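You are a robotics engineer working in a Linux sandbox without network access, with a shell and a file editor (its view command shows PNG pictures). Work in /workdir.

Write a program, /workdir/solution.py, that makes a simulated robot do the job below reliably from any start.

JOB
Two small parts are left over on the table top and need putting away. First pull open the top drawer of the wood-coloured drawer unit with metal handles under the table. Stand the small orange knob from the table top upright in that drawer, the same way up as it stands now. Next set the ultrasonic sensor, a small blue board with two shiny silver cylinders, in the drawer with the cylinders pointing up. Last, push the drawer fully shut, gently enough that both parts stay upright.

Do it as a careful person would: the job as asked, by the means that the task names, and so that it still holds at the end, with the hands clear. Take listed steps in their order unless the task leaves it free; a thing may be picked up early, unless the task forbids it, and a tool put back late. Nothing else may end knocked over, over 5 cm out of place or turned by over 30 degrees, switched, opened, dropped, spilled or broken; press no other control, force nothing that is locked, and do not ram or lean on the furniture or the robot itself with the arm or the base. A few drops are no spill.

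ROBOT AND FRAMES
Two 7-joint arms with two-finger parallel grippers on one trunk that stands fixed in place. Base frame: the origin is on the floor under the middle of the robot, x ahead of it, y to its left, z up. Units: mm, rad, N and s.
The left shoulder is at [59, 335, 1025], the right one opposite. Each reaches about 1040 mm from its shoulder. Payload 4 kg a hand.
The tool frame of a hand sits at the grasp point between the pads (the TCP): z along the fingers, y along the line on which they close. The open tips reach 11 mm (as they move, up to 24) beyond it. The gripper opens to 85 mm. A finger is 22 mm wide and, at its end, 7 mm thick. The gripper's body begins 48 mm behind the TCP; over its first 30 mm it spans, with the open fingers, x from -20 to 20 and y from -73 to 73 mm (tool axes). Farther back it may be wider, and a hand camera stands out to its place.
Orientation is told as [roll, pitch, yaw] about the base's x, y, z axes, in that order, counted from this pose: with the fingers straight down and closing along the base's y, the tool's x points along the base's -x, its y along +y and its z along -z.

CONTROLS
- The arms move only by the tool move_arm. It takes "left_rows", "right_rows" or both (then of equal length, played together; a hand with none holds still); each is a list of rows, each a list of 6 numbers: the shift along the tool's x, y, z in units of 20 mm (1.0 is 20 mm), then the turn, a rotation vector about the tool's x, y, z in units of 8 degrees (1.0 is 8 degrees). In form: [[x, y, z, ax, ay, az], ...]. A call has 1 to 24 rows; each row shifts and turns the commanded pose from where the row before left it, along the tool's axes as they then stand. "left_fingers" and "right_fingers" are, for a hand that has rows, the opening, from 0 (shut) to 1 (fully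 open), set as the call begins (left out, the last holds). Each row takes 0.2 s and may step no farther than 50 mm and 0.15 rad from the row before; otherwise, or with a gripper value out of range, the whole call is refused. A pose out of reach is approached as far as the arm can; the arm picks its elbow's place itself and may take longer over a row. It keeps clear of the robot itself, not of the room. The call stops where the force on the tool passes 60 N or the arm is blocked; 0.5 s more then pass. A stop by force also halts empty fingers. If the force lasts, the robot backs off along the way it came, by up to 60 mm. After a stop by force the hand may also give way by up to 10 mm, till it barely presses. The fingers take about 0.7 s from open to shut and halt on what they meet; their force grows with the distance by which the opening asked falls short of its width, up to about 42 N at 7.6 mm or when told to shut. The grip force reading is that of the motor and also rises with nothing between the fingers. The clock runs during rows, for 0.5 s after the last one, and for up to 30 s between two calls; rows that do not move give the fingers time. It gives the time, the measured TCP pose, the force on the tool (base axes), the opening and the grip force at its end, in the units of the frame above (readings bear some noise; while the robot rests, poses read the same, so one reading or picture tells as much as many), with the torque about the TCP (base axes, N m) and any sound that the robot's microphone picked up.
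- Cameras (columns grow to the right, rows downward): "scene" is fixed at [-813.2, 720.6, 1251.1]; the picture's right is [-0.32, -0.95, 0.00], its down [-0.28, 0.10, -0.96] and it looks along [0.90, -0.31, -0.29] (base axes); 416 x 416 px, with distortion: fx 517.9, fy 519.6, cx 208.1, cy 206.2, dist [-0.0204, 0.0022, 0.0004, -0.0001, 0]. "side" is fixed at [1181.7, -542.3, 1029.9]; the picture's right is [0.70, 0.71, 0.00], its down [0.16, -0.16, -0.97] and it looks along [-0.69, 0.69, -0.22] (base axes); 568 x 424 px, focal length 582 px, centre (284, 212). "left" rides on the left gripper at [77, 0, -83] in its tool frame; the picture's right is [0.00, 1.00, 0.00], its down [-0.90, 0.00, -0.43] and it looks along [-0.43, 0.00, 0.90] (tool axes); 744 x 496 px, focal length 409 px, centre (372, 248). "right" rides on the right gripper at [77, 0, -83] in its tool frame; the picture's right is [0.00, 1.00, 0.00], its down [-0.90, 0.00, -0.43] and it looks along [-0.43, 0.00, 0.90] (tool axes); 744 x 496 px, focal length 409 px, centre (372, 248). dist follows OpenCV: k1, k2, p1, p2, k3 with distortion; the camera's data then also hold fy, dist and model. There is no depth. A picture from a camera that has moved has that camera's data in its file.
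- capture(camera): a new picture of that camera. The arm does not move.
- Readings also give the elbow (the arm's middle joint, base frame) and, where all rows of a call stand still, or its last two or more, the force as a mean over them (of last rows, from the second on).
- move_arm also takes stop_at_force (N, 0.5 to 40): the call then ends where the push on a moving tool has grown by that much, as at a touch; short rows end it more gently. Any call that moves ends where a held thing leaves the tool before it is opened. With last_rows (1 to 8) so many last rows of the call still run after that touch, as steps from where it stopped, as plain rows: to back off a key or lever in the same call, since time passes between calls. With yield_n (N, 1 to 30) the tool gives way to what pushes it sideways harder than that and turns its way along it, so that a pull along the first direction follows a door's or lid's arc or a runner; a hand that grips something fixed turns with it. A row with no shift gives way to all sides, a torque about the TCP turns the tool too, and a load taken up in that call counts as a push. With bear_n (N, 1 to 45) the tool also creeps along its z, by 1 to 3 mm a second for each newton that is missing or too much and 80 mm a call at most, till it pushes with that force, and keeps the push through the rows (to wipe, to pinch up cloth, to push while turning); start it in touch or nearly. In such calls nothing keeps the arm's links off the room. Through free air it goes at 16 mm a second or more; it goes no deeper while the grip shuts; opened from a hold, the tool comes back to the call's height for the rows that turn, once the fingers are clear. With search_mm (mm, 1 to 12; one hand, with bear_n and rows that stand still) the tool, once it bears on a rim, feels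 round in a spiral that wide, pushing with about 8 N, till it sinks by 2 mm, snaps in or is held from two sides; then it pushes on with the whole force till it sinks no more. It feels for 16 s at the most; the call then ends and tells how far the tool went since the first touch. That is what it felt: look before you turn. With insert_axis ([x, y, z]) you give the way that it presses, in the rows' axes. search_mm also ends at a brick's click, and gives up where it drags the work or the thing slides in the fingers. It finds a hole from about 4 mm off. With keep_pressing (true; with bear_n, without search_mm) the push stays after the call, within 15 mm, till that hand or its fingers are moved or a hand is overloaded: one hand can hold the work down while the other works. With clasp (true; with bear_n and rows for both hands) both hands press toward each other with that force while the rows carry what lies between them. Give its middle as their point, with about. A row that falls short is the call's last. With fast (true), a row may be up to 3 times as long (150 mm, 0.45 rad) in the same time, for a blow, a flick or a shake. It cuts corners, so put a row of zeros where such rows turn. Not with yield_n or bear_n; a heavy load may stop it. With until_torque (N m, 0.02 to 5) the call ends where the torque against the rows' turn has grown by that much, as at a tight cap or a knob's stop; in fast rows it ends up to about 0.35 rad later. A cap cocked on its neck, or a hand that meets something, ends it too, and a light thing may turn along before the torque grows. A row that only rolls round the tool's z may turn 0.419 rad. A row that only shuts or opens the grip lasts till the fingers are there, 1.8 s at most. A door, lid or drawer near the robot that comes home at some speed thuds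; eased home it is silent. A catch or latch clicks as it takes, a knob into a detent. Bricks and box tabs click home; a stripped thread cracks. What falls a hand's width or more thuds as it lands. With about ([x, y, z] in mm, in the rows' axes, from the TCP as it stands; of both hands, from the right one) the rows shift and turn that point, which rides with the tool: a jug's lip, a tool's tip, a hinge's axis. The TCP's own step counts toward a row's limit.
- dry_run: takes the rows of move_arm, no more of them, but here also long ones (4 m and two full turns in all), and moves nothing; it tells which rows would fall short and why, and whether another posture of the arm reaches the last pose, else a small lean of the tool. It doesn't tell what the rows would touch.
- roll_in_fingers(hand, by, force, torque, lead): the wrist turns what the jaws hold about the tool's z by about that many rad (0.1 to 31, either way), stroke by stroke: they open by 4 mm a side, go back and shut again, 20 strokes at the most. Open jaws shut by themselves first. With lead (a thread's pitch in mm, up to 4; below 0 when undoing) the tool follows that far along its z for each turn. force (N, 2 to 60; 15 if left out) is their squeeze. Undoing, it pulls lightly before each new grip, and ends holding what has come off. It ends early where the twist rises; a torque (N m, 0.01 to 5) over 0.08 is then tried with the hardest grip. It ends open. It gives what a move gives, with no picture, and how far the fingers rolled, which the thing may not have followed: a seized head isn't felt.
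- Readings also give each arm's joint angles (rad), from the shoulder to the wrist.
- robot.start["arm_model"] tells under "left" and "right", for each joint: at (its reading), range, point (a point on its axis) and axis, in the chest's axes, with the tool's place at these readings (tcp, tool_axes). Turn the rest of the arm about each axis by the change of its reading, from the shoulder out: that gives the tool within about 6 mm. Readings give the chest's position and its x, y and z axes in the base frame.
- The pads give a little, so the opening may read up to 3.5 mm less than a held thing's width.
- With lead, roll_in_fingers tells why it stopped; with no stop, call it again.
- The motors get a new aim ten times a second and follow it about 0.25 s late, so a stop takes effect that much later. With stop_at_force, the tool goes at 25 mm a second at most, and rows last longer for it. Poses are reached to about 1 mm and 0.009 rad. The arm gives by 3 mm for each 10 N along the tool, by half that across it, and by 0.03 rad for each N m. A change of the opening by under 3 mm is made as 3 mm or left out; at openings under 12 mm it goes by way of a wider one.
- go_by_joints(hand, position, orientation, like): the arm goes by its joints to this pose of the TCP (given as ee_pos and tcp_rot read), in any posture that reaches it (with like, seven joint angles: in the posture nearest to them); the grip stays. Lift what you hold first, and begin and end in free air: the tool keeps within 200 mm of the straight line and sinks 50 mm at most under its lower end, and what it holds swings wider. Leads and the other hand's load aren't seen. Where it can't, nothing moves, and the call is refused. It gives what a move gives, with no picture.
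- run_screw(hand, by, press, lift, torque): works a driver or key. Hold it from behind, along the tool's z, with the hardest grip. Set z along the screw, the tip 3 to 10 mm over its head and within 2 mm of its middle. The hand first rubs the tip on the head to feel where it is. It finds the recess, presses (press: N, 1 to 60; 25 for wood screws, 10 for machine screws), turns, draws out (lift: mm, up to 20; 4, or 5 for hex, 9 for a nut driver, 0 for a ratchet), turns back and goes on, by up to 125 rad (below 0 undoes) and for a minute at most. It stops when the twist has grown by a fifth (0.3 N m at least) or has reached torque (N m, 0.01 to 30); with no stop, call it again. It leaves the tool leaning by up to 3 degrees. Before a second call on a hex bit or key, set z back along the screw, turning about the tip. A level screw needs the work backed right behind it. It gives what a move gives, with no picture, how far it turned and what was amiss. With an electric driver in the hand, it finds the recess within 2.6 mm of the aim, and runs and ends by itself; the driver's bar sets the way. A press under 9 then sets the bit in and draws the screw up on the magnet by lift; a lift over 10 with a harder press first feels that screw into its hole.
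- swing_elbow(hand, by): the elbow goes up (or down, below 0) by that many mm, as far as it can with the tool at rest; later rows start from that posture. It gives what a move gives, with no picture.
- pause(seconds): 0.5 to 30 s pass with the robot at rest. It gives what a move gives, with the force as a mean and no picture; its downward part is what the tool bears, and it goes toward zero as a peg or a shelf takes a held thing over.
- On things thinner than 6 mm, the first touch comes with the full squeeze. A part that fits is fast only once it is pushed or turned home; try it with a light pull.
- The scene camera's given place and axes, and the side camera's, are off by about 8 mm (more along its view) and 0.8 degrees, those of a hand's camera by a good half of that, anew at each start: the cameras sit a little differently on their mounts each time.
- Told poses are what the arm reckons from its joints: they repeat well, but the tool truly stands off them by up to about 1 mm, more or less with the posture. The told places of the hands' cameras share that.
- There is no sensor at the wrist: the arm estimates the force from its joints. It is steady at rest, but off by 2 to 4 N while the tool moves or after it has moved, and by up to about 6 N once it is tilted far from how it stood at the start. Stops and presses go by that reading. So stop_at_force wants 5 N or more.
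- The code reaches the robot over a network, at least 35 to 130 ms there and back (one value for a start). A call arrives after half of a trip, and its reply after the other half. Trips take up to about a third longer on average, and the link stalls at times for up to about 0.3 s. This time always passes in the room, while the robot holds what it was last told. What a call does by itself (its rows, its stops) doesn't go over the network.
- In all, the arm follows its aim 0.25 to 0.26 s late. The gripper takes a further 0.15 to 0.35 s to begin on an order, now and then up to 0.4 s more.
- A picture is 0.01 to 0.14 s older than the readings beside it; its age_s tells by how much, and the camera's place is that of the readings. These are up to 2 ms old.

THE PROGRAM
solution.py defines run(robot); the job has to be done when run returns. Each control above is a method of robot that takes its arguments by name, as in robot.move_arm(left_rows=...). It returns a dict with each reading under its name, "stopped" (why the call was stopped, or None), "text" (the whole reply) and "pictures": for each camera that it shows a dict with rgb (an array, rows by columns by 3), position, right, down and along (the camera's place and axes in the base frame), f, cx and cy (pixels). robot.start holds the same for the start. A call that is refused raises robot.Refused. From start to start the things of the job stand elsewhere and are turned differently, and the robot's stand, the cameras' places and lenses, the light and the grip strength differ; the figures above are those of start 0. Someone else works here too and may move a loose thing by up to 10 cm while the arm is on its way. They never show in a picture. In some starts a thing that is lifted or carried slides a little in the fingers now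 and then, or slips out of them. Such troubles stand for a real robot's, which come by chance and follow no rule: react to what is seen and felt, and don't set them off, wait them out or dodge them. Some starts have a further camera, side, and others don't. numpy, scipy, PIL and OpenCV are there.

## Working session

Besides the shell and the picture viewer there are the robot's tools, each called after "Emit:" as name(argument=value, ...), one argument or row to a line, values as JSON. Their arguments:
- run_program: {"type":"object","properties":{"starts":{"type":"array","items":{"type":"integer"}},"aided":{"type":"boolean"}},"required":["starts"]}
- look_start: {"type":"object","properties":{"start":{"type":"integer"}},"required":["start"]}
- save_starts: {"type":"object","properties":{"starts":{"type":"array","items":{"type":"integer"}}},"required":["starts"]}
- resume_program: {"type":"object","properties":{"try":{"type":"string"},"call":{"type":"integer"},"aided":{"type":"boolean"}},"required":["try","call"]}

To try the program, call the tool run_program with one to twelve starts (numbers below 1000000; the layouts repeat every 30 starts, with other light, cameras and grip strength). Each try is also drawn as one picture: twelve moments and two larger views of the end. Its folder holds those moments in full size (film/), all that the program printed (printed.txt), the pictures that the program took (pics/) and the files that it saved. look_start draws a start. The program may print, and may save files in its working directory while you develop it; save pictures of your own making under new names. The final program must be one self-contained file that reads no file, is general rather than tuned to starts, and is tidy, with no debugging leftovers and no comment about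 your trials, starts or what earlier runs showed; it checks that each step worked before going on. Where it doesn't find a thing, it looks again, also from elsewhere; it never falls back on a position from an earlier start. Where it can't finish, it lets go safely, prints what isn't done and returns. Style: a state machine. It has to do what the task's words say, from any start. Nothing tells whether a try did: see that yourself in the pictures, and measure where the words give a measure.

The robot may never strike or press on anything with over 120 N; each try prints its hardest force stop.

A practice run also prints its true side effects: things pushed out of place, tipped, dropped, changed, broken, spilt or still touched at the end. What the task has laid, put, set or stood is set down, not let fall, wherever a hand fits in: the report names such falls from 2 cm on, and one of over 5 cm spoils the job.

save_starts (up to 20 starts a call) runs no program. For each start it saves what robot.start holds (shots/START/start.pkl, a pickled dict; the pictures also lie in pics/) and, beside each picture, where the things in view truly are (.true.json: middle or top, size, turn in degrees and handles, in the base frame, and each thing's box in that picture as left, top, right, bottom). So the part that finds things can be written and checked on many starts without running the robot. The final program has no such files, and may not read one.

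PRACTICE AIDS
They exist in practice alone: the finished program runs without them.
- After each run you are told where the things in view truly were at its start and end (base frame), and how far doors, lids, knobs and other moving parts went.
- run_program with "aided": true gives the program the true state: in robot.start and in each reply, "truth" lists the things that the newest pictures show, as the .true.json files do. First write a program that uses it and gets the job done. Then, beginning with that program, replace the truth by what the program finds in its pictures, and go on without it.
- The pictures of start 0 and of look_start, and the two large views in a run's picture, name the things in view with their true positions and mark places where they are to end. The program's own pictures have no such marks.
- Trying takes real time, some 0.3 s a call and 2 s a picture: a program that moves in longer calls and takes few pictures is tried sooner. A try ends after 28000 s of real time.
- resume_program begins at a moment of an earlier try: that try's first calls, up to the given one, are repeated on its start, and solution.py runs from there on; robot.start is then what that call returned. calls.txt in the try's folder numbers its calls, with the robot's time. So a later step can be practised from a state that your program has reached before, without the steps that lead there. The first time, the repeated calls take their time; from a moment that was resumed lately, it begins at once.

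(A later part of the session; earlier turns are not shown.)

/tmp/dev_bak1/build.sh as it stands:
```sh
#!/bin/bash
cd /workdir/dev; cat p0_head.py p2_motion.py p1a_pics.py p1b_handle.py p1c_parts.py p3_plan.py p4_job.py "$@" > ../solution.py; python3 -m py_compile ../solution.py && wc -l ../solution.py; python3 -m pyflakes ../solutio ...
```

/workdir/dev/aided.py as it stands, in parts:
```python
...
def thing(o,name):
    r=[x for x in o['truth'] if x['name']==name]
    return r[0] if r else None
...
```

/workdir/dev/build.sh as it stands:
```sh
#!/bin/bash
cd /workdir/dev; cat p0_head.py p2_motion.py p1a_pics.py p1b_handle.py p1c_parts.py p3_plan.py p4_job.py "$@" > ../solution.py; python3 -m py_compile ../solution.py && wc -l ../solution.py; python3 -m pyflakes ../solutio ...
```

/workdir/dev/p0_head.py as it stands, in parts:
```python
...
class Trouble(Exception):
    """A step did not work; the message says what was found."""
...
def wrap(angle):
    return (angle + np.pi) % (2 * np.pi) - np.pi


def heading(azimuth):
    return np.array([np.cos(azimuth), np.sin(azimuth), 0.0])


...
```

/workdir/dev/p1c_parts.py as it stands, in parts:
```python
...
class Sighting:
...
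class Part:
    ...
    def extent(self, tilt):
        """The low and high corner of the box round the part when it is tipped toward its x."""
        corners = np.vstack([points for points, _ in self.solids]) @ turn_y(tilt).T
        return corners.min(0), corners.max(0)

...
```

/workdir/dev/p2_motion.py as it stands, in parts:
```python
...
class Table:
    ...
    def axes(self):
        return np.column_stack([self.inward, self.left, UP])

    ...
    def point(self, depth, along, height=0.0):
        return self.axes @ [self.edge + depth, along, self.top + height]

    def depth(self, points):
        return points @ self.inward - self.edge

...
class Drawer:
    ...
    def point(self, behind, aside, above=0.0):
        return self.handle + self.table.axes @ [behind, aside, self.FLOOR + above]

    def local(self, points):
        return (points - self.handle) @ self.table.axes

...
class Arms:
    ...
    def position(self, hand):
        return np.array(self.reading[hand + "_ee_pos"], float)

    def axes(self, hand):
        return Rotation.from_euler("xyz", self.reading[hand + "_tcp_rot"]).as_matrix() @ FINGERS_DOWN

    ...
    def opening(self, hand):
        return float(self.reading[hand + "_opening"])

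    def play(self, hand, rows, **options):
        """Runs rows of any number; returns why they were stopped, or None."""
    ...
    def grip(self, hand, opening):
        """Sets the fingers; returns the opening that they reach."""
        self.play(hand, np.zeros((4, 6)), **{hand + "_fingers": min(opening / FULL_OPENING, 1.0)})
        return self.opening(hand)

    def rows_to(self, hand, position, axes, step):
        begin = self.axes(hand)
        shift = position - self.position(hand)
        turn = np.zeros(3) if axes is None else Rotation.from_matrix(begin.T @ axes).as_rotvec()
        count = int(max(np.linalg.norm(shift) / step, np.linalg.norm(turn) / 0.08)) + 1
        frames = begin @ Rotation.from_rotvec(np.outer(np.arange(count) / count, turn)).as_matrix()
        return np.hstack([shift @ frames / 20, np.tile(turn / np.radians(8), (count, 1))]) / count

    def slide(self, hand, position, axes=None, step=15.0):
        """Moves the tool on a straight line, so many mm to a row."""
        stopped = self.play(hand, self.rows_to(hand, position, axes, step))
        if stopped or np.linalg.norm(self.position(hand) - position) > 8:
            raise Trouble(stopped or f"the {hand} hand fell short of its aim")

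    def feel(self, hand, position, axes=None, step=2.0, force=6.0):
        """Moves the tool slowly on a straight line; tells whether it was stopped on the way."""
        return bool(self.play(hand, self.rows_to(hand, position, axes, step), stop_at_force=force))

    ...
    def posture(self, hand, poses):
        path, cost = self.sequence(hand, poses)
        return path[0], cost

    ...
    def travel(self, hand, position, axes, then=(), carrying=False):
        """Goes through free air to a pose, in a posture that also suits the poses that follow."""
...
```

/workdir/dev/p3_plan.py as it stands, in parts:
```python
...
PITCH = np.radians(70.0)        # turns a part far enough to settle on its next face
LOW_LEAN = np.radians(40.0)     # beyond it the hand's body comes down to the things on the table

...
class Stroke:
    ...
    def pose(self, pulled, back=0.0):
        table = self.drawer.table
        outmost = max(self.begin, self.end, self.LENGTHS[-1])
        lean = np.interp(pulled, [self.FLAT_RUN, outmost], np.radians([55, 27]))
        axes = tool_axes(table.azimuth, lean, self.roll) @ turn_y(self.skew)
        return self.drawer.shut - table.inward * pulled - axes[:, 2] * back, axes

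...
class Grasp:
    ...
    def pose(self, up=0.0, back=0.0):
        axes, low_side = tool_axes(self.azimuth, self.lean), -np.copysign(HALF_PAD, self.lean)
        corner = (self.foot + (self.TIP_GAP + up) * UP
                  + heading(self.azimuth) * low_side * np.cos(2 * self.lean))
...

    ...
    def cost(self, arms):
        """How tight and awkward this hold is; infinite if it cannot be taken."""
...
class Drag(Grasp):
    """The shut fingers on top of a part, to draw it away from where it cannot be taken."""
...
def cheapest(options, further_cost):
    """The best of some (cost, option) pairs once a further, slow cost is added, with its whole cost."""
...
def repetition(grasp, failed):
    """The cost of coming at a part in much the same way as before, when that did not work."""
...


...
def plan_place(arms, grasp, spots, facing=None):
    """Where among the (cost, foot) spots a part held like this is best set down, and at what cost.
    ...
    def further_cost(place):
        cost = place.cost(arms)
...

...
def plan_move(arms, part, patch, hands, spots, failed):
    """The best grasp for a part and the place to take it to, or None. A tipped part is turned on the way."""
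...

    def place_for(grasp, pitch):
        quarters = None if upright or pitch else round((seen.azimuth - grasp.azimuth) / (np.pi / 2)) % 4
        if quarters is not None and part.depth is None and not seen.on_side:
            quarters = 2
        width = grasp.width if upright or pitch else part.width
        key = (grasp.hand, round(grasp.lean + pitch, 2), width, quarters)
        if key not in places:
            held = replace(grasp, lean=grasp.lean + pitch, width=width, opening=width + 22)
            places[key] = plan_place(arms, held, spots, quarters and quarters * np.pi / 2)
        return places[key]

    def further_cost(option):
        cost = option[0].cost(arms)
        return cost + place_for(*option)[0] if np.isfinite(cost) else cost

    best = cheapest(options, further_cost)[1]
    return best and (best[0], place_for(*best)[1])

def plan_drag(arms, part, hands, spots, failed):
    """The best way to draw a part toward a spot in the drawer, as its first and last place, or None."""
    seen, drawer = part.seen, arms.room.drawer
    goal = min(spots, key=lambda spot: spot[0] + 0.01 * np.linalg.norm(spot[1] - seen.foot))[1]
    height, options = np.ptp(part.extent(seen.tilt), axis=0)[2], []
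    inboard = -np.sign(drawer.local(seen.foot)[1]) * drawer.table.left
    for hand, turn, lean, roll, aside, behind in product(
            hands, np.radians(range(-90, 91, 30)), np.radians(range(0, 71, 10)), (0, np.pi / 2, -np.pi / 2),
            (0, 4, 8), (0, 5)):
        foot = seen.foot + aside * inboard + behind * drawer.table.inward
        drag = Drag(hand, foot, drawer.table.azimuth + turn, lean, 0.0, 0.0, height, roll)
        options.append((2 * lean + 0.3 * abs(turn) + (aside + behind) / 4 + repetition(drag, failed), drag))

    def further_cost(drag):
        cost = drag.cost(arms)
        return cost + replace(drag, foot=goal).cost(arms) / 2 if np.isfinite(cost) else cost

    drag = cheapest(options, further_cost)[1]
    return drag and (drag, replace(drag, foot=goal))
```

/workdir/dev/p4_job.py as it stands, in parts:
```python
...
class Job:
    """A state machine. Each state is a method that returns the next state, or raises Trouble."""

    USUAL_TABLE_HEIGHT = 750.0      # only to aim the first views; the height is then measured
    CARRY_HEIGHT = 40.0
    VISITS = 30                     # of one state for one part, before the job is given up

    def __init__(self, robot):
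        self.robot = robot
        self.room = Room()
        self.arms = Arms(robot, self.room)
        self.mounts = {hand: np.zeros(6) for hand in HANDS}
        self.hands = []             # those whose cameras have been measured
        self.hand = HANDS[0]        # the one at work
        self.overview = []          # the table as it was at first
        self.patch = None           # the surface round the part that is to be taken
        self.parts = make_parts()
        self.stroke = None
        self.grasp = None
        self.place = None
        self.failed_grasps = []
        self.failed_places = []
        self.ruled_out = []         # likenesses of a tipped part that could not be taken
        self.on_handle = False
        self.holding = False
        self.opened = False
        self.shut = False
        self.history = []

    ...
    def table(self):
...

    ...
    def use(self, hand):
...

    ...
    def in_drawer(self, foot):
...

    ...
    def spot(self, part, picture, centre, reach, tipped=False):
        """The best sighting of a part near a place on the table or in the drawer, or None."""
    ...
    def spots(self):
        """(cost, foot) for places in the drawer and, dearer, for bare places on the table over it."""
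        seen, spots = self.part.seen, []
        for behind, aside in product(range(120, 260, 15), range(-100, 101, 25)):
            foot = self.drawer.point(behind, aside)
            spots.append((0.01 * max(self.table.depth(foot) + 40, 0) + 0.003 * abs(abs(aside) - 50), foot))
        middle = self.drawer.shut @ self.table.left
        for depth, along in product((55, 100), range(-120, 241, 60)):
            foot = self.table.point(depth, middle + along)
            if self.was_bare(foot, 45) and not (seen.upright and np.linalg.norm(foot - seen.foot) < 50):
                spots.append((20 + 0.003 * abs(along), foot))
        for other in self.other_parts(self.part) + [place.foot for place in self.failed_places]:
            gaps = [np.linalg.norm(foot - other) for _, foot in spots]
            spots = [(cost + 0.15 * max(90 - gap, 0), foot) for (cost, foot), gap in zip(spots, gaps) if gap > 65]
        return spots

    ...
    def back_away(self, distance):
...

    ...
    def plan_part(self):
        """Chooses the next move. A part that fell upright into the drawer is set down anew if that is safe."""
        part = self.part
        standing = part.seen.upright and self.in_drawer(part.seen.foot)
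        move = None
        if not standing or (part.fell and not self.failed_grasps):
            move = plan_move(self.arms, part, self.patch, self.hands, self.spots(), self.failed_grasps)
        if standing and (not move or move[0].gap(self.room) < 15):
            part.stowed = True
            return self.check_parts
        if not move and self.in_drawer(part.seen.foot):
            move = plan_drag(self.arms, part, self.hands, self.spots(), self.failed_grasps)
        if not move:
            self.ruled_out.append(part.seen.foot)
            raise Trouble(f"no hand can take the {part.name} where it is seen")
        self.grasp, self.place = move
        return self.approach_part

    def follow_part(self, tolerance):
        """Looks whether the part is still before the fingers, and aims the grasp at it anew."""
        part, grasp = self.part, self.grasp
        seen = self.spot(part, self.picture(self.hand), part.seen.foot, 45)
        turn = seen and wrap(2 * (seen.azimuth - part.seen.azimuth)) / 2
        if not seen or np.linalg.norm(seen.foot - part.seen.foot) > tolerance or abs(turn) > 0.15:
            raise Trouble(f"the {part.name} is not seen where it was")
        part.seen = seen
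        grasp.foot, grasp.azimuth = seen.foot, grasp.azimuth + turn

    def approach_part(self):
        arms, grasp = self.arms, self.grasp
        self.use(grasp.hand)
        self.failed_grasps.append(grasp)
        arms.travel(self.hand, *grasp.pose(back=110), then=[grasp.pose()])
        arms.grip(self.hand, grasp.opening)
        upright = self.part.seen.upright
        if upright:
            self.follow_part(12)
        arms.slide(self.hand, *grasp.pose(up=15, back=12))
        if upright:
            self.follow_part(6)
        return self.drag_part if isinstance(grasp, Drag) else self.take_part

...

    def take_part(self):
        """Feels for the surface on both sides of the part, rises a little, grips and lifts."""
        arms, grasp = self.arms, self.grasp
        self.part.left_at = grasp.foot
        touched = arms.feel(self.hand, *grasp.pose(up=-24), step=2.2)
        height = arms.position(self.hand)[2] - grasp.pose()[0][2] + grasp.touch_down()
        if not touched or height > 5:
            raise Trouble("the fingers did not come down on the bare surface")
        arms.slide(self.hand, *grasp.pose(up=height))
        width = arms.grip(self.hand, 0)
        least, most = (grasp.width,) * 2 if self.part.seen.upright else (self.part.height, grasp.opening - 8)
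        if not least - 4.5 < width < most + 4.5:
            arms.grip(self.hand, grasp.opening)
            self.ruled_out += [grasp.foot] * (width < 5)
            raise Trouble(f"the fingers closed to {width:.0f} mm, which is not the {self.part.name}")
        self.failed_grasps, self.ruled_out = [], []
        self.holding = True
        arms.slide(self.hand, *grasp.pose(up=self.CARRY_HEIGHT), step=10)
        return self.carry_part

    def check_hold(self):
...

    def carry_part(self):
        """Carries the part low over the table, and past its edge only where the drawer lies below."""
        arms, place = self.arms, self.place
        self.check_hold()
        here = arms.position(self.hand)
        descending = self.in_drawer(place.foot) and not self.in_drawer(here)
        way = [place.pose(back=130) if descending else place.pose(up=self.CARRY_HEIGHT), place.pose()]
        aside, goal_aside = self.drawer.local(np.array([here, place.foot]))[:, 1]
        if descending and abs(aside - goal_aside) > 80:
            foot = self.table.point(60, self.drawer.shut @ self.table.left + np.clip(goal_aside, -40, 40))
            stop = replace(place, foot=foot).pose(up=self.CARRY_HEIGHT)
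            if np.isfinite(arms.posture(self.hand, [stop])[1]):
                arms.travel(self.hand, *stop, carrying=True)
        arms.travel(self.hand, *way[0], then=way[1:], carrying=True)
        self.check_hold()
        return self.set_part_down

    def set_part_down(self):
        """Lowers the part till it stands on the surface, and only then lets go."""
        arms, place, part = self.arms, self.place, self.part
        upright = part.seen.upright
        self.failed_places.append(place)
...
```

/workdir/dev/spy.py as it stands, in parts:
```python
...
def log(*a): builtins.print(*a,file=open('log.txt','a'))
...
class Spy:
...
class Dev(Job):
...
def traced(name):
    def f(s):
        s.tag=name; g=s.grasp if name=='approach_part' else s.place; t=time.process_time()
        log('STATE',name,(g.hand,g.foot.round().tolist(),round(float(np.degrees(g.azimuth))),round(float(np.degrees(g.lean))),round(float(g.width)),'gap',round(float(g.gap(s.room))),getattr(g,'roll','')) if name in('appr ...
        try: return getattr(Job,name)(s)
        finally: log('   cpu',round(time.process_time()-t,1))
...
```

Emit:
resume_program(
  try="028_start204",
  call=52,
  aided=true,
)

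```text
start 204: the program ran to its end; ended at 391 s after 96 calls; force stops 0; side effects: none; picture: runs/029_start204/film.png
truly, at the start (base frame, mm): top pedestal drawer middle [1003.0, -170.0, 503.0], slid to 0.0 (shut 0.0, open 455.0); spare knob middle [773.0, 210.0, 767.0], turned 45.0 degrees; ultrasonic sensor middle [799.0, 15.0, 768.0], turned -163.0 degrees; pliers middle [818.0, -317.0, 768.0], turned -20.0 degrees; sponge middle [760.0, -460.0, 776.0]
truly, at the end (base frame, mm): top pedestal drawer middle [1003.0, -170.0, 503.0], slid to 0.0 (shut 0.0, open 455.0); spare knob middle [927.0, -222.0, 498.0], turned 179.0 degrees; ultrasonic sensor middle [954.0, -123.0, 498.0], turned -158.0 degrees
truly, parts that move: top pedestal drawer slides from 0 (shut) to 455 (open) mm: 0 at the start, 0 to 341.2 on the way, 0 at the end; test key slides from 0 (shut) to 3 (open) mm: -0 at the start, -0 to -0 on the way, -0 at the end; ribbon end turns from 0 (shut) to 75 (open) degrees: -0 at the start, -0 to -0 on the way, -0 at the end; servo dial turns from -120 (shut) to 120 (open) degrees: -120 at the start, -120 to -120 on the way, -120 at the end; middle pedestal drawer slides from 0 (shut) to 455 (open) mm: 0 at the start, 0 to 0 on the way, 0 at the end; speed dial turns from -120 (shut) to 120 (open) degrees: -120 at the start, -120 to -120 on the way, -120 at the end; ribbon end turns from 0 (shut) to 75 (open) degrees: -0 at the start, -0 to -0 on the way, -0 at the end; ribbon end turns from 0 (shut) to 75 (open) degrees: 0 at the start, 0 to 0 on the way, 0 at the end
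The job is done.
```

```bash
cd /workdir && sed -E 's/, / /g; s/ q \[[^]]*\] dq [0-9.]*//' runs/029_start204/log.txt | grep -v -E "cpu 0.0| go " | cut -c1-140 | head -50
```

```text
resumed 341.29506299304745 knob
STATE find_part 
   6 mo l 168.2 [612.2 -256.6 599.3] F [-0.6 -1.0 -0.9] op 70.8 0.0  
   pic 0
   spot knob [ 680. -328.  488.] ([677.8 -325.0 488.0] 0.6 210 'side' 90)
   cpu 4.8
STATE plan_part 
   cpu 0.8
STATE approach_part ('right' [678.0 -317.0 488.0] -30 30 0 'gap' 6 -1.5707963267948966)
   12 mo r 188.9 [624.8 -286.0 627.6] F [-1.3 -0.9 0.4] op 0.0 17.4  
   13 mo r 190.7 [668.4 -311.6 558.7] F [-0.3 -2.2 1.0] op 0.0 17.1  
   cpu 2.7
STATE drag_part 
   14 mo r 194.4 [671.6 -313.0 532.5] F [-1.0 -0.1 1.3] op 0.0 17.4 stopped in row 16 (right hand): the force on the tool changed by as much
   15 mo r 195.2 [672.1 -314.0 532.1] F [-0.6 0.8 3.4] op 0.0 16.9  
   16 mo r 199.2 [624.9 -267.4 529.2] F [0.0 0.5 -0.3] op 0.0 17.0  
   17 mo r 201.1 [626.2 -267.2 548.0] F [-1.4 -0.9 0.9] op 0.0 17.5  
   18 mo r 203.1 [582.5 -241.7 634.7] F [-1.1 0.3 1.7] op 0.0 17.1  
STATE find_part 
   20 mo r 207.6 [576.9 -275.6 626.9] F [0.8 -1.4 0.9] op 70.0 0.1  
   pic 1
   spot knob [ 631. -270.  488.] ([673.8 -318.4 488.0] 0.64 210 'side' 90)
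   pic 2
   spot knob [ 674. -318.  488.] ([671.8 -315.4 488.0] 0.64 210 'side' 90)
   cpu 3.1
STATE plan_part 
   cpu 1.0
STATE approach_part ('right' [669.0 -310.0 488.0] 300 45 15 'gap' 6 '')
   26 mo r 224.1 [625.1 -234.7 594.3] F [-2.1 0.2 1.9] op 27.2 0.0  
   27 mo r 225.8 [660.3 -294.0 539.1] F [-2.2 -0.2 0.8] op 27.2 0.0  
   cpu 1.6
STATE take_part 
   28 mo r 229.3 [662.6 -298.2 514.4] F [-1.9 0.4 3.0] op 27.2 0.2 stopped in row 14 (right hand): the force on the tool changed by as much 
   29 mo r 230.0 [663.2 -302.3 517.4] F [-1.7 0.2 1.9] op 27.2 0.1  
   30 mo r 231.8 [663.2 -302.4 517.4] F [-1.7 0.2 1.9] op 15.2 21.8  
   31 mo r 233.2 [663.9 -301.2 556.2] F [-2.0 -1.0 0.7] op 15.2 22.1  
STATE carry_part 
   cpu 0.9
STATE set_part_down ('right' [631.0 -195.0 488.0] -47 45 20 'gap' 31 '')
   34 mo r 237.1 [619.6 -183.8 544.6] F [-0.8 -0.3 2.8] op 15.2 21.9  
   35 mo r 240.9 [621.8 -187.1 517.0] F [-1.3 -0.7 2.6] op 14.8 21.9 stopped in row 16 (right hand): the force on the tool changed by as muc
   36 mo r 242.7 [621.9 -187.1 517.0] F [-0.9 -1.0 1.6] op 33.2 0.1  
   37 mo r 245.0 [558.7 -120.5 609.1] F [-1.0 0.1 1.4] op 33.2 0.1  
STATE find_part 
   40 mo r 255.8 [582.9 -207.1 594.0] F [0.7 -1.6 -0.6] op 70.0 0.1  
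   pic 3
   spot knob [ 631. -195.  488.] ([632.1 -199.4 488.0] 0.55 220 'side' 90)
   cpu 2.7
STATE plan_part 
   cpu 3.2
```

```bash
cd /workdir/dev && python3 - <<'E'
s=open('p3_plan.py').read()
s=s[:s.index('def plan_drag')]+'''def plan_drag(arms, part, hands, spots, failed):
    """The best way to draw a part toward a spot in the drawer, as its first and last place, or None."""
    seen, drawer = part.seen, arms.room.drawer
    goal = min(spots, key=lambda spot: spot[0] + 0.01 * np.linalg.norm(spot[1] - seen.foot))[1]
    height, options = np.ptp(part.extent(seen.tilt), axis=0)[2], []
    inboard = -np.sign(drawer.local(seen.foot)[1]) * drawer.table.left
    for hand, turn, lean, roll, aside, behind in product(
            hands, np.radians(range(-90, 91, 30)), np.radians(range(0, 71, 10)), (0, np.pi / 2, -np.pi / 2),
            (0, 4, 8), (0, 5)):
        foot = seen.foot + aside * inboard + behind * drawer.table.inward
        drag = Drag(hand, foot, drawer.table.azimuth + turn, lean, 0.0, 0.0, height, roll)
        options.append((2 * lean + 0.3 * abs(turn) + (aside + behind) / 4 + repetition(drag, failed), drag))

    def way_of(drag):
        """In two legs along the walls; first along the part's own axis, so that a round one does not roll."""
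        first = max(drawer.table.axes.T[:2], key=lambda axis: abs(axis @ heading(seen.azimuth)))
        corner = drag.foot + first * ((goal - drag.foot) @ first)
        return [drag, replace(drag, foot=corner), replace(drag, foot=goal)]

    drag = cheapest(options, lambda drag: max(place.cost(arms) for place in way_of(drag)))[1]
    return drag and way_of(drag)
'''
s=s.replace("as its first and last place, or None","as the places that it passes, or None")
open('p3_plan.py','w').write(s)
s=open('p4_job.py').read()
old=s[s.index("        if not move and self.in_drawer(part.seen.foot):"):s.index("    def follow_part")]
new='''        if move:
            self.grasp, self.place = move
            return self.approach_part
        self.drag = self.in_drawer(part.seen.foot) and plan_drag(
            self.arms, part, self.hands, self.spots(), self.failed_grasps)
        if self.drag:
            return self.drag_part
        self.ruled_out.append(part.seen.foot)
        raise Trouble(f"no hand can take the {part.name} where it is seen")

    def drag_part(self):
        """Bears lightly on a part that lies too near a wall, and draws it into the open."""
        arms, first, last = self.arms, self.drag[0], self.drag[-1]
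        self.use(first.hand)
        self.failed_grasps.append(first)
        arms.grip(self.hand, 0)
        arms.travel(self.hand, *first.pose(back=110), then=[place.pose() for place in self.drag])
        arms.slide(self.hand, *first.pose(up=12, back=12))
        if not arms.feel(self.hand, *first.pose(up=-9), step=2.2):
            raise Trouble(f"the fingers did not come down on the {self.part.name}")
        height = arms.position(self.hand)[2] - first.pose()[0][2] - 1.5
        for place in self.drag:
            arms.slide(self.hand, *place.pose(up=height), step=4)
        arms.slide(self.hand, *last.pose(up=15), step=3)
        self.part.seen = Sighting(last.foot, 0.0)
        self.back_away(100)
        return self.find_part

'''
s=s.replace(old,new)
old=s[s.index("        return self.drag_part if isinstance"):s.index("    def take_part")]
s=s.replace(old,"        return self.take_part\n\n")
s=s.replace("        self.place = None\n","        self.place = None\n        self.drag = None\n")
open('p4_job.py','w').write(s)
s=open('spy.py').read()
s=s.replace("g=s.grasp if name=='approach_part' else s.place","g=s.grasp if name=='approach_part' else s.drag[0] if name=='drag_part' else s.place").replace("if name in('approach_part','set_part_down')","if name in('approach_part','set_part_down','drag_part')")
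open('spy.py','w').write(s)
E
cat > drop3.py <<'E'
from collections import Counter
class Drop(Dev):
    """dev: throws the part gently toward a wall from carrying height, a few times for each part"""
    drops=Counter(); rng=None; threw=False
    def set_part_down(s):
        part=s.part; s.rng=r=s.rng or np.random.default_rng(int(abs(s.place.foot[0])*1000)); a=s.arms
        if s.drops[part.name]<DROPS[part.name] and part.seen.upright and s.in_drawer(s.place.foot):
            s.drops[part.name]+=1; s.history.clear(); s.history.append(('set_part_down',part.name)); side=r.choice([-1,1])
            try:
                far=-s.table.depth(s.drawer.handle)
                p=replace(s.place,foot=s.drawer.point(r.uniform(110,max(far-60,120)),side*r.uniform(-20,50)),lean=s.place.lean+r.uniform(-.45,-.2)).pose(up=r.uniform(200,310))
                a.travel(s.hand,*p,carrying=True)
                rows=a.rows_to(s.hand,p[0]+side*s.table.left*r.uniform(50,90),None,r.uniform(15,40))
                a.play(s.hand,rows,**{s.hand+'_fingers':(a.opening(s.hand)+10)/85})
            except Trouble as t: log('drop travel',t); a.grip(s.hand,a.opening(s.hand)+8)
            log('DROP',part.name,s.drawer.local(a.position(s.hand)).round())
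            raise Trouble('dropped')
        return Dev.set_part_down(s)
    def plan_part(s):
        part=s.part; t=[t for t in s.robot.truth if part.name in t['name']]
        if t and part.handled: log('TRUE',part.name,s.drawer.local(np.array(t[0]['centre'])).round(),'tilt',t[0]['tilt'],'seen',round(float(np.degrees(part.seen.tilt))),round(float(np.degrees(wrap(part.seen.azimuth-s.table.azimuth)))),'err',round(float(np.linalg.norm((part.seen.foot-t[0]['centre'])[:2]))))
        if part.seen.upright and s.in_drawer(part.seen.foot) and s.drops[part.name]<DROPS[part.name]:
            m=plan_move(s.arms,part,s.patch,s.hands,s.spots(),s.failed_grasps)
            if m and len(s.failed_grasps)<2: s.grasp,s.place=m; return s.approach_part
            log('NOMOVE')
        return Dev.plan_part(s)
    def give_up(s):
        log('GIVEUP',s.part and s.part.name,[(t['name'][-6:],s.drawer.local(np.array(t['centre'])).round(),t.get('tilt')) for t in s.robot.truth if t['name'] in('spare knob','ultrasonic sensor')])
        if len(s.parts)==2 and s.part is s.parts[0]: s.parts=s.parts[1:]; s.failed_grasps=[]; return s.find_part
        return Dev.give_up(s)
DROPS=dict(knob=5,sensor=1)
def run(robot):
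    try: Drop(Spy(robot)).run()
    except Exception: log(traceback.format_exc()); raise
def print(*a): log('!!',*a)
E
cat > dsum.sh <<'E'
#!/bin/bash
for d in /workdir/runs/$1_*; do echo -n "${d:18}"; awk '/^DROP/{printf "\n  %s:", substr($2,1,1); next} /^TRUE/{s=$0; sub(/TRUE [a-z]* /,"",s); gsub(/\./,"",s); sub(/ -?[0-9]+\] tilt /,"]t",s); sub(/ seen /,"/",s); sub(/ err /," e",s); printf " %s", s; next} /^STATE drag/{printf " DRAG"} /^(GIVEUP|NOMOVE|Trace)/{printf " %s", substr($0,1,120)} /^!!/&&!/dropped|job is done|Not done/{s=$0; sub(/!! /,"",s); sub(/stopped.*held thing.*/,"slip",s); printf " {%s}", substr(s,1,60)}' $d/log.txt | sed 's/  */ /g; s/\[ /[/g'; echo; done
E
chmod +x dsum.sh; ./build.sh spy.py drop3.py
```

```text
1716 ../solution.py
```

Emit:
run_program(
  starts=[32,33,35,41,46,59],
  aided=true,
)

```text
start 32: the program ran to its end; ended at 692 s after 273 calls; force stops 0; side effects: spare knob was dropped, not set down; range sensor was dropped, not set down; picture: runs/030_start32/film.png
truly, at the start (base frame, mm): top pedestal drawer middle [1003.0, -220.0, 503.0], slid to 0.0 (shut 0.0, open 455.0); spare knob middle [692.0, -191.0, 767.0], turned -56.0 degrees; ultrasonic sensor middle [872.0, -14.0, 768.0], turned 118.0 degrees; sponge middle [760.0, -510.0, 776.0]; pliers middle [818.0, -368.0, 768.0], turned -20.0 degrees; kitchen scale tare button middle [854.0, -555.0, 779.0], slid to -0.0 (shut 0.0, open 2.0)
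truly, at the end (base frame, mm): top pedestal drawer middle [1003.0, -220.0, 503.0], slid to -0.0 (shut 0.0, open 455.0); spare knob middle [904.0, -77.0, 498.0], turned -24.0 degrees; ultrasonic sensor middle [943.0, -319.0, 498.0], turned -118.0 degrees
truly, parts that move: top pedestal drawer slides from 0 (shut) to 455 (open) mm: 0 at the start, 0 to 339.5 on the way, -0 at the end; kitchen scale tare button slides from 0 (shut) to 2 (open) mm: -0 at the start, -0 to -0 on the way, -0 at the end; sprung contact slides from 0 (shut) to 3 (open) mm: 0 at the start, 0 to 0 on the way, 0 at the end; test key slides from 0 (shut) to 3 (open) mm: -0 at the start, -0 to -0 on the way, -0 at the end; ribbon span turns from 0 (shut) to 75 (open) degrees: 0.7 at the start, 0.7 to 0.7 on the way, 0.7 at the end; ribbon span turns from 0 (shut) to 75 (open) degrees: 0.7 at the start, 0.7 to 0.7 on the way, 0.7 at the end; solder wire turns from 0 (shut) to 70 (open) degrees: 0 at the start, 0 to 0 on the way, 0 at the end; solder wire turns from 0 (shut) to 70 (open) degrees: 0 at the start, 0 to 0 on the way, 0 at the end

start 33: the program ran to its end; ended at 794 s after 298 calls; force stops 0; side effects: range sensor was dropped, not set down; spare knob was dropped, not set down; picture: runs/030_start33/film.png
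truly, at the start (base frame, mm): top pedestal drawer middle [1003.0, -170.0, 503.0], slid to 0.0 (shut 0.0, open 455.0); spare knob middle [744.0, 30.0, 767.0], turned 66.0 degrees; ultrasonic sensor middle [702.0, -212.0, 768.0], turned 134.0 degrees; sponge middle [760.0, -460.0, 776.0]; pliers middle [818.0, -318.0, 768.0], turned -20.0 degrees
truly, at the end (base frame, mm): top pedestal drawer middle [1003.0, -170.0, 503.0], slid to -0.0 (shut 0.0, open 455.0); spare knob middle [912.0, -120.0, 498.0], turned -78.0 degrees; ultrasonic sensor middle [908.0, -222.0, 498.0], turned -138.0 degrees
truly, parts that move: top pedestal drawer slides from 0 (shut) to 455 (open) mm: 0 at the start, 0 to 340 on the way, -0 at the end; test key slides from 0 (shut) to 3 (open) mm: -0 at the start, -0 to -0 on the way, -0 at the end; sprung contact slides from 0 (shut) to 3 (open) mm: 0 at the start, 0 to 0 on the way, 0 at the end; kitchen scale tare button slides from 0 (shut) to 2 (open) mm: -0 at the start, -0 to -0 on the way, -0 at the end; solder wire turns from 0 (shut) to 70 (open) degrees: 0 at the start, 0 to 0 on the way, 0 at the end; solder wire turns from 0 (shut) to 70 (open) degrees: 0 at the start, 0 to 0 on the way, 0 at the end; solder wire turns from 0 (shut) to 70 (open) degrees: 0 at the start, 0 to 0 on the way, 0 at the end; middle pedestal drawer slides from 0 (shut) to 455 (open) mm: 0 at the start, 0 to 0 on the way, 0 at the end

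start 35: the program ran to its end; ended at 678 s after 263 calls; force stops 0; side effects: spare knob was dropped, not set down; range sensor was dropped, not set down; picture: runs/030_start35/film.png
truly, at the start (base frame, mm): spare knob middle [817.0, 77.0, 767.0], turned -175.0 degrees; ultrasonic sensor middle [674.0, -36.0, 768.0], turned 46.0 degrees; sponge middle [660.0, -360.0, 776.0]; pliers middle [718.0, -218.0, 768.0], turned -20.0 degrees; kitchen scale tare button middle [754.0, -405.0, 779.0], slid to -0.0 (shut 0.0, open 2.0); kitchen scale middle [840.0, -350.0, 769.0], turned -90.0 degrees
truly, at the end (base frame, mm): top pedestal drawer middle [903.0, -70.0, 503.0], slid to 0.0 (shut 0.0, open 455.0); spare knob middle [744.0, -125.0, 498.0], turned -95.0 degrees; ultrasonic sensor middle [791.0, 15.0, 498.0], turned 111.0 degrees
truly, parts that move: kitchen scale tare button slides from 0 (shut) to 2 (open) mm: -0 at the start, -0 to -0 on the way, -0 at the end; test key slides from 0 (shut) to 3 (open) mm: -0 at the start, -0 to -0 on the way, -0 at the end; run key slides from 0 (shut) to 3 (open) mm: -0 at the start, -0 to -0 on the way, -0 at the end; speed dial turns from -120 (shut) to 120 (open) degrees: -120 at the start, -120 to -120 on the way, -120 at the end; servo dial turns from -120 (shut) to 120 (open) degrees: -120 at the start, -120 to -120 on the way, -120 at the end; solder wire turns from 0 (shut) to 70 (open) degrees: 0 at the start, 0 to 0 on the way, 0 at the end; solder wire turns from 0 (shut) to 70 (open) degrees: 0 at the start, 0 to 0 on the way, 0 at the end; solder wire turns from 0 (shut) to 70 (open) degrees: 0 at the start, 0 to 0 on the way, 0 at the end

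start 41: the program ran to its end; ended at 950 s after 343 calls; force stops 0; side effects: range sensor was dropped, not set down; spare knob was dropped, not set down; picture: runs/030_start41/film.png
truly, at the start (base frame, mm): top pedestal drawer middle [1003.0, -220.0, 503.0], slid to 0.0 (shut 0.0, open 455.0); spare knob middle [808.0, 136.0, 767.0], turned 59.0 degrees; ultrasonic sensor middle [885.0, -44.0, 768.0], turned 63.0 degrees
truly, at the end (base frame, mm): top pedestal drawer middle [1003.0, -220.0, 503.0], slid to 0.0 (shut 0.0, open 455.0); spare knob middle [945.0, -282.0, 498.0], turned 154.0 degrees; ultrasonic sensor middle [942.0, -178.0, 498.0], turned -105.0 degrees
truly, parts that move: top pedestal drawer slides from 0 (shut) to 455 (open) mm: 0 at the start, 0 to 338.3 on the way, 0 at the end; test key slides from 0 (shut) to 3 (open) mm: -0 at the start, -0 to -0 on the way, -0 at the end; sprung contact slides from 0 (shut) to 3 (open) mm: 0 at the start, 0 to 0 on the way, 0 at the end; ribbon span turns from 0 (shut) to 75 (open) degrees: 0.7 at the start, 0.7 to 0.7 on the way, 0.7 at the end; ribbon span turns from 0 (shut) to 75 (open) degrees: 0.7 at the start, 0.7 to 0.7 on the way, 0.7 at the end; kitchen scale tare button slides from 0 (shut) to 2 (open) mm: -0 at the start, -0 to -0 on the way, -0 at the end; solder wire turns from 0 (shut) to 70 (open) degrees: 0 at the start, 0 to 0 on the way, 0 at the end; middle pedestal drawer slides from 0 (shut) to 455 (open) mm: 0 at the start, 0 to 0 on the way, 0 at the end

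start 46: the program ran to its end; ended at 1028 s after 333 calls; force stops 0; side effects: range sensor tipped; range sensor on the floor; range sensor was dropped, not set down; spare knob was dropped, not set down; picture: runs/030_start46/film.png
truly, at the start (base frame, mm): top pedestal drawer middle [1053.0, -170.0, 503.0], slid to 0.0 (shut 0.0, open 455.0); spare knob middle [834.0, 127.0, 767.0], turned 162.0 degrees; ultrasonic sensor middle [886.0, -209.0, 768.0], turned 107.0 degrees; sponge middle [810.0, -460.0, 776.0]; pliers middle [868.0, -318.0, 768.0], turned -20.0 degrees; kitchen scale tare button middle [904.0, -505.0, 779.0], slid to -0.0 (shut 0.0, open 2.0)
truly, at the end (base frame, mm): top pedestal drawer middle [714.0, -170.0, 503.0], slid to 338.7 (shut 0.0, open 455.0); spare knob middle [686.0, -119.0, 498.0], turned 26.0 degrees; top pedestal drawer inside top [774.0, -170.0, 490.0], turned -90.0 degrees; ultrasonic sensor middle [329.0, 401.0, 13.0], turned 76.0 degrees
truly, parts that move: top pedestal drawer slides from 0 (shut) to 455 (open) mm: 0 at the start, 0 to 339.6 on the way, 338.7 at the end; kitchen scale tare button slides from 0 (shut) to 2 (open) mm: -0 at the start, -0 to -0 on the way, -0 at the end; test key slides from 0 (shut) to 3 (open) mm: -0 at the start, -0 to -0 on the way, -0 at the end; sprung contact slides from 0 (shut) to 3 (open) mm: 0 at the start, 0 to 0 on the way, 0 at the end; solder wire turns from 0 (shut) to 70 (open) degrees: 0 at the start, 0 to 0 on the way, 0 at the end; solder wire turns from 0 (shut) to 70 (open) degrees: 0 at the start, 0 to 0 on the way, 0 at the end; middle pedestal drawer slides from 0 (shut) to 455 (open) mm: 0 at the start, 0 to 0 on the way,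 0 at the end; speed dial turns from -120 (shut) to 120 (open) degrees: -120 at the start, -120 to -120 on the way, -120 at the end

start 59: the program ran to its end; ended at 1149 s after 453 calls; force stops 0; side effects: range sensor was dropped, not set down; spare knob was dropped, not set down; picture: runs/030_start59/film.png
truly, at the start (base frame, mm): top pedestal drawer middle [864.0, 625.0, 503.0], slid to 0.0 (shut 0.0, open 455.0); spare knob middle [507.0, 789.0, 767.0], turned 96.0 degrees; ultrasonic sensor middle [732.0, 478.0, 768.0], turned 118.0 degrees; wire offcut middle [650.0, 818.0, 775.0], turned -59.0 degrees; wire offcut middle [661.0, 824.0, 775.0], turned -47.0 degrees; steel parts dish middle [661.0, 824.0, 781.0], turned -45.0 degrees; wire offcut middle [671.0, 831.0, 775.0], turned -35.0 degrees; soldering tile middle [799.0, 707.0, 763.0], turned -43.0 degrees; pliers middle [838.0, 390.0, 768.0], turned 25.0 degrees; solder reel middle [882.0, 634.0, 773.0], turned -45.0 degrees; cross screwdriver middle [604.0, 951.0, 775.0], turned 41.0 degrees
truly, at the end (base frame, mm): top pedestal drawer middle [864.0, 625.0, 503.0], slid to -0.0 (shut 0.0, open 455.0); spare knob middle [772.0, 612.0, 498.0], turned 177.0 degrees; ultrasonic sensor middle [865.0, 566.0, 498.0], turned 97.0 degrees
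truly, parts that move: top pedestal drawer slides from 0 (shut) to 455 (open) mm: 0 at the start, 0 to 340.5 on the way, -0 at the end; kitchen scale tare button slides from 0 (shut) to 2 (open) mm: -0 at the start, -0 to -0 on the way, -0 at the end; fume fan switch turns from 11 (shut) to -11 (open) degrees: 11 at the start, 11 to 11 on the way, 11 at the end; fan rotor turns from 0 (shut) to 360 (open) degrees: 0 at the start, 0 to 0 on the way, 0 at the end; solder wire turns from 0 (shut) to 70 (open) degrees: 0 at the start, 0 to 0 on the way, 0 at the end; middle pedestal drawer slides from 0 (shut) to 455 (open) mm: 0 at the start, 0 to 0 on the way, 0 at the end; speed dial turns from -120 (shut) to 120 (open) degrees: -120 at the start, -120 to -120 on the way, -120 at the end; servo dial turns from -120 (shut) to 120 (open) degrees: -120 at the start, -120 to -120 on the way, -120 at the end
```

```bash
cd /workdir && dev/dsum.sh 030; sed -n '/STATE take_part/,$p' runs/030_start46/log.txt | grep -n -B12 -A6 -E "DROP sensor" | sed -E 's/ F \[[^]]*\]//; s/, / /g' | cut -c1-150 | head -40
```

```text
start32
 k: [93 -19]t0/0 0 e1
 k: [116 -35]t90/90 -30 e1 [150 24]t90/90 -90 e1 [211 75]t0/0 0 e1
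 k: [176 69]t0/0 0 e0
 k: [231 68]t180/180 0 e1 [195 -49]t90/90 -70 e1 [196 50]t90/90 -130 e1 [196 -56]t0/0 0 e0
 k: [142 142]t0/0 0 e0
 s: [182 -99]t0/0 -120 e3
start33
 k: [141 -10]t0/0 0 e1
 k: [163 150]t90/90 -100 e1 [191 -59]t90/90 130 e1 [196 -51]t0/0 0 e1
 k: [124 54]t0/180 0 e1 [211 -48]t90/90 -150 e1 [195 -54]t0/0 0 e1
 k: [111 29]t0/0 0 e0
 k: [123 83]t0/0 0 e0
 s: [110 -54]t0/0 -105 e4
start35 {carry_part: slip} [255 -26]t0/0 0 e1
 k: [87 -45]t90/90 150 e0 {carry_part: slip} [209 -72]t90/90 120 e3 [138 79]t0/0 0 e1
 k: [80 -55]t0/0 0 e1 NOMOVE {take_part: slip} [291 38]t0/0 62 e4
 s: [101 66]t101/101 -130 e2 [240 116]t101/101 -120 e1 {set_part_down: slip} [165 -2]t0/0 118 e3 {approach_part: the sensor is not seen where it was} [128 85]t0/0 110 e4
start41
 k: [266 117]t0/0 0 e1
 k: [100 60]t0/0 0 e2
 k: [195 -59]t90/90 -140 e2 [179 -53]t0/0 0 e2
 k: [176 -47]t0/0 0 e2
 k: [93 86]t180/180 0 e3 [182 51]t180/180 0 e3 [211 52]t90/90 40 e1 [167 3]t90/90 -90 e2 [180 -51]t0/0 0 e1
 s: [151 25]t101/101 0 e6 [196 54]t101/101 50 e6 [220 25]t101/101 120 e2 [181 45]t0/0 76 e2
start46
 k: [150 83]t0/0 0 e1
 k: [137 -78]t90/90 50 e1 {carry_part: slip} [88 123]t90/90 -60 e1 {carry_part: slip} [296 96]t90/90 40 e3 [159 4]t90/90 120 e1 [196 52]t0/0 0 e1
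 k: [131 91]t90/90 130 e1 {carry_part: slip} [196 13]t0/0 0 e0
 k: [120 83]t0/0 0 e1
 k: [210 -133 ]t90/90 110 e1 [213 51]t0/0 0 e1 {approach_part: the sensor is not seen where it was} {carry_part: slip} {The sensor is nowhere to be seen.} GIVEUP sensor [('e knob', array([213., 51., -16.]), 0), ('sensor', array([-145., 570., -501.]), 101)]
start59
 k: [139 -85]t0/0 -45 e1
 k: [92 142]t90/90 -65 e1 DRAG [89 131]t180/180 -45 e2 DRAG [122 100]t180/180 -45 e1 [194 -53]t90/90 -65 e1 [194 51]t90/90 -125 e1 [214 -77]t0/0 -45 e1
 k: [259 150]t90/90 -155 e0 DRAG [262 152]t90/90 -165 e0 DRAG [246 152]t180/180 -45 e1 DRAG [210 109]t180/180 -45 e1 [197 -51]t90/90 -45 e0 [195 50]t90/90 -125 e1 [213 -77]t0/0 -45 e1
 k: [179 -87]t0/0 -45 e1
 k: [269 147]t90/90 115 e1 DRAG [271 137]t90/90 115 e1 [234 31]t90/90 125 e1 [167 56]t0/0 -45 e2
 s: [246 -39 ]t97/101 -155 e9 [200 -43]t0/0 50 e4
```

```bash
cd /workdir && tac runs/030_start46/log.txt | sed -n '/STATE recover/,/STATE approach_part/p' | head -16 | tac | sed -E 's/ F \[[^]]*\]//; s/, / /g' | cut -c1-170; ls runs/030_start46/film; grep -c . runs/030_start46/calls.txt
```

```text
   280 mo r 734.4 [939.6 -254.8 812.9] op 48.4 0.2 q [-0.04 1.25 -0.17 0.67 -0.17 0.57 0.51] dq   
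   pic 53
   spot sensor [ 955. -249.  760.] ([954.8 -249.1 760.1] 0.86 111 'upright' 0)
   cpu 0.1
STATE take_part 
   282 mo r 738.7 [943.9 -253.6 783.5] op 48.4 0.0 q [-0.04 1.31 -0.17 0.65 -0.17 0.54 0.52] dq  stopped in row 18 (right hand): the force on the tool changed by as much 
   283 mo r 739.8 [945.4 -252.0 788.2] op 48.4 0.1 q [-0.04 1.31 -0.18 0.62 -0.17 0.58 0.52] dq   
   284 mo r 742.1 [945.4 -251.8 788.7] op 19.2 31.5 q [-0.04 1.31 -0.18 0.62 -0.17 0.58 0.52] dq   
   285 mo r 743.6 [945.7 -252.3 828.1] op 19.2 31.7 q [-0.03 1.26 -0.16 0.61 -0.16 0.63 0.49] dq   
   cpu 0.0
STATE carry_part 
   286 go r 749.5 [626.1 -3.2 862.5] op 19.2 31.7 q [0.28 0.74 -0.22 1.94 0.24 -0.38 0.29] dq 0.02  
   287 go r 750.5 [630.0 -16.0 845.5] op 0.0 22.9 q [0.3 0.76 -0.18 1.94 0.2 -0.39 0.29] dq 0.47 stopped (right hand): the held thing left the tool; the commanded pose is
   cpu 1.8
!! carry_part: stopped (right hand): the held thing left the tool; the commanded pose is now the measured one
STATE recover 
00_0s.png
01_35s.png
02_80s.png
03_116s.png
04_171s.png
05_231s.png
06_326s.png
07_406s.png
08_576s.png
09_717s.png
10_971s.png
11_1028s.png
332
```

```bash
cd /workdir/dev && python3 - <<'E'
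s=open('p4_job.py').read()
old=s[s.index("    def carry_part(self):"):s.index("    def set_part_down")]
new='''    def carry_part(self):
        """Carries the part low over the table, and past its edge only where the drawer lies below."""
        arms, place = self.arms, self.place
        self.check_hold()
        here = arms.position(self.hand)
        descending = self.in_drawer(place.foot) and not self.in_drawer(here)
        position, axes = place.pose(back=130) if descending else place.pose(up=self.CARRY_HEIGHT)
        if descending:
            middle = self.drawer.shut @ self.table.left
            aside, goal = self.drawer.local(np.array([here, position]))[:, 1].clip(-75, 75)
            on_table = list(product((60, 25), np.linspace(goal, aside, 3))) if abs(aside - goal) > 30 else []
            for choices in (on_table, [(self.BRINK, goal)]):
                stops = (self.table.point(depth, middle + along, here[2] - self.table.top) for depth, along in choices)
                stop = next((stop for stop in stops if arms.posture(self.hand, [(stop, axes)])[1] < 5), None)
                if stop is not None:
                    arms.travel(self.hand, stop, axes, carrying=True)
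        arms.travel(self.hand, position, axes, then=[place.pose()], carrying=True)
        self.check_hold()
        return self.set_part_down

'''
s=s.replace(old,new)
s=s.replace("    CARRY_HEIGHT = 40.0\n","    CARRY_HEIGHT = 40.0\n    BRINK = -105.0                  # the depth into the table at which a hand can sink past its edge\n")
s=s.replace("for depth, along in product((55, 100), range(-120, 241, 60)):","for depth, along in product((60, 100, 140), range(-120, 241, 60)):")
s=s.replace("spots.append((20 + 0.003 * abs(along), foot))","spots.append((DETOUR + 0.003 * abs(along) + 0.02 * (140 - depth), foot))")
open('p4_job.py','w').write(s)
s=open('p3_plan.py').read()
s=s.replace('''LOW_LEAN =''','''DETOUR = 20.0                   # the cost of setting a part down on the table on its way
LOW_LEAN =''')
old=s[s.index("    def place_for(grasp, pitch):"):s.index("    def further_cost(option):\n        cost = option[0]")]
new='''    def place_for(grasp, pitch):
        """A sensor that is held across is first moved on the table, to where it can be taken by its ends."""
        width = grasp.width if upright or pitch else part.width
        choice, quarters = spots, None
        if width == part.depth and not arms.room.table.is_above(seen.foot):
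            choice, quarters = [(cost - DETOUR if cost >= DETOUR else cost + DETOUR, foot) for cost, foot in spots], 1
        elif not upright and not pitch:
            round_on_top = part.depth is None and not seen.on_side
            quarters = 2 if round_on_top else round((seen.azimuth - grasp.azimuth) / (np.pi / 2)) % 4
        key = (grasp.hand, round(grasp.lean + pitch, 2), width, quarters)
        if key not in places:
            held = replace(grasp, lean=grasp.lean + pitch, width=width, opening=width + 22)
            places[key] = plan_place(arms, held, choice, quarters and quarters * np.pi / 2)
        return places[key]

'''
s=s.replace(old,new)
open('p3_plan.py','w').write(s)
E
grep -n "in_drawer" p*.py | wc -l; grep -n "in_drawer" p*.py
```

```text
14
p4_job.py:98:    def in_drawer(self, foot):
p4_job.py:114:        return self.in_drawer(foot) or away < 60 or (away < 280 and self.was_bare(foot, 15))
p4_job.py:120:        in_drawer = self.in_drawer(centre)
p4_job.py:121:        patch = Patch(picture, centre if in_drawer else np.append(centre[:2], self.table.top), reach)
p4_job.py:124:            return self.drawer.covers(seen.foot) if in_drawer else 0 < self.table.depth(seen.foot) < 450
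p4_job.py:310:        places = drawer + table if part.seen and self.in_drawer(part.seen.foot) else table[:1] + drawer + table[1:]
p4_job.py:312:            in_drawer = self.in_drawer(place)
p4_job.py:313:            picture = self.look(place, lean, 280 if in_drawer else 360)
p4_job.py:314:            seen = self.spot(part, picture, place, 170 if in_drawer else 330, tipped=part.handled)
p4_job.py:337:        standing = part.seen.upright and self.in_drawer(part.seen.foot)
p4_job.py:347:        self.drag = self.in_drawer(part.seen.foot) and plan_drag(
p4_job.py:425:        descending = self.in_drawer(place.foot) and not self.in_drawer(here)
p4_job.py:454:        part.stowed = upright and self.in_drawer(place.foot)
p4_job.py:480:            over_table = self.table.depth(below) > 0 and not self.in_drawer(below)
```

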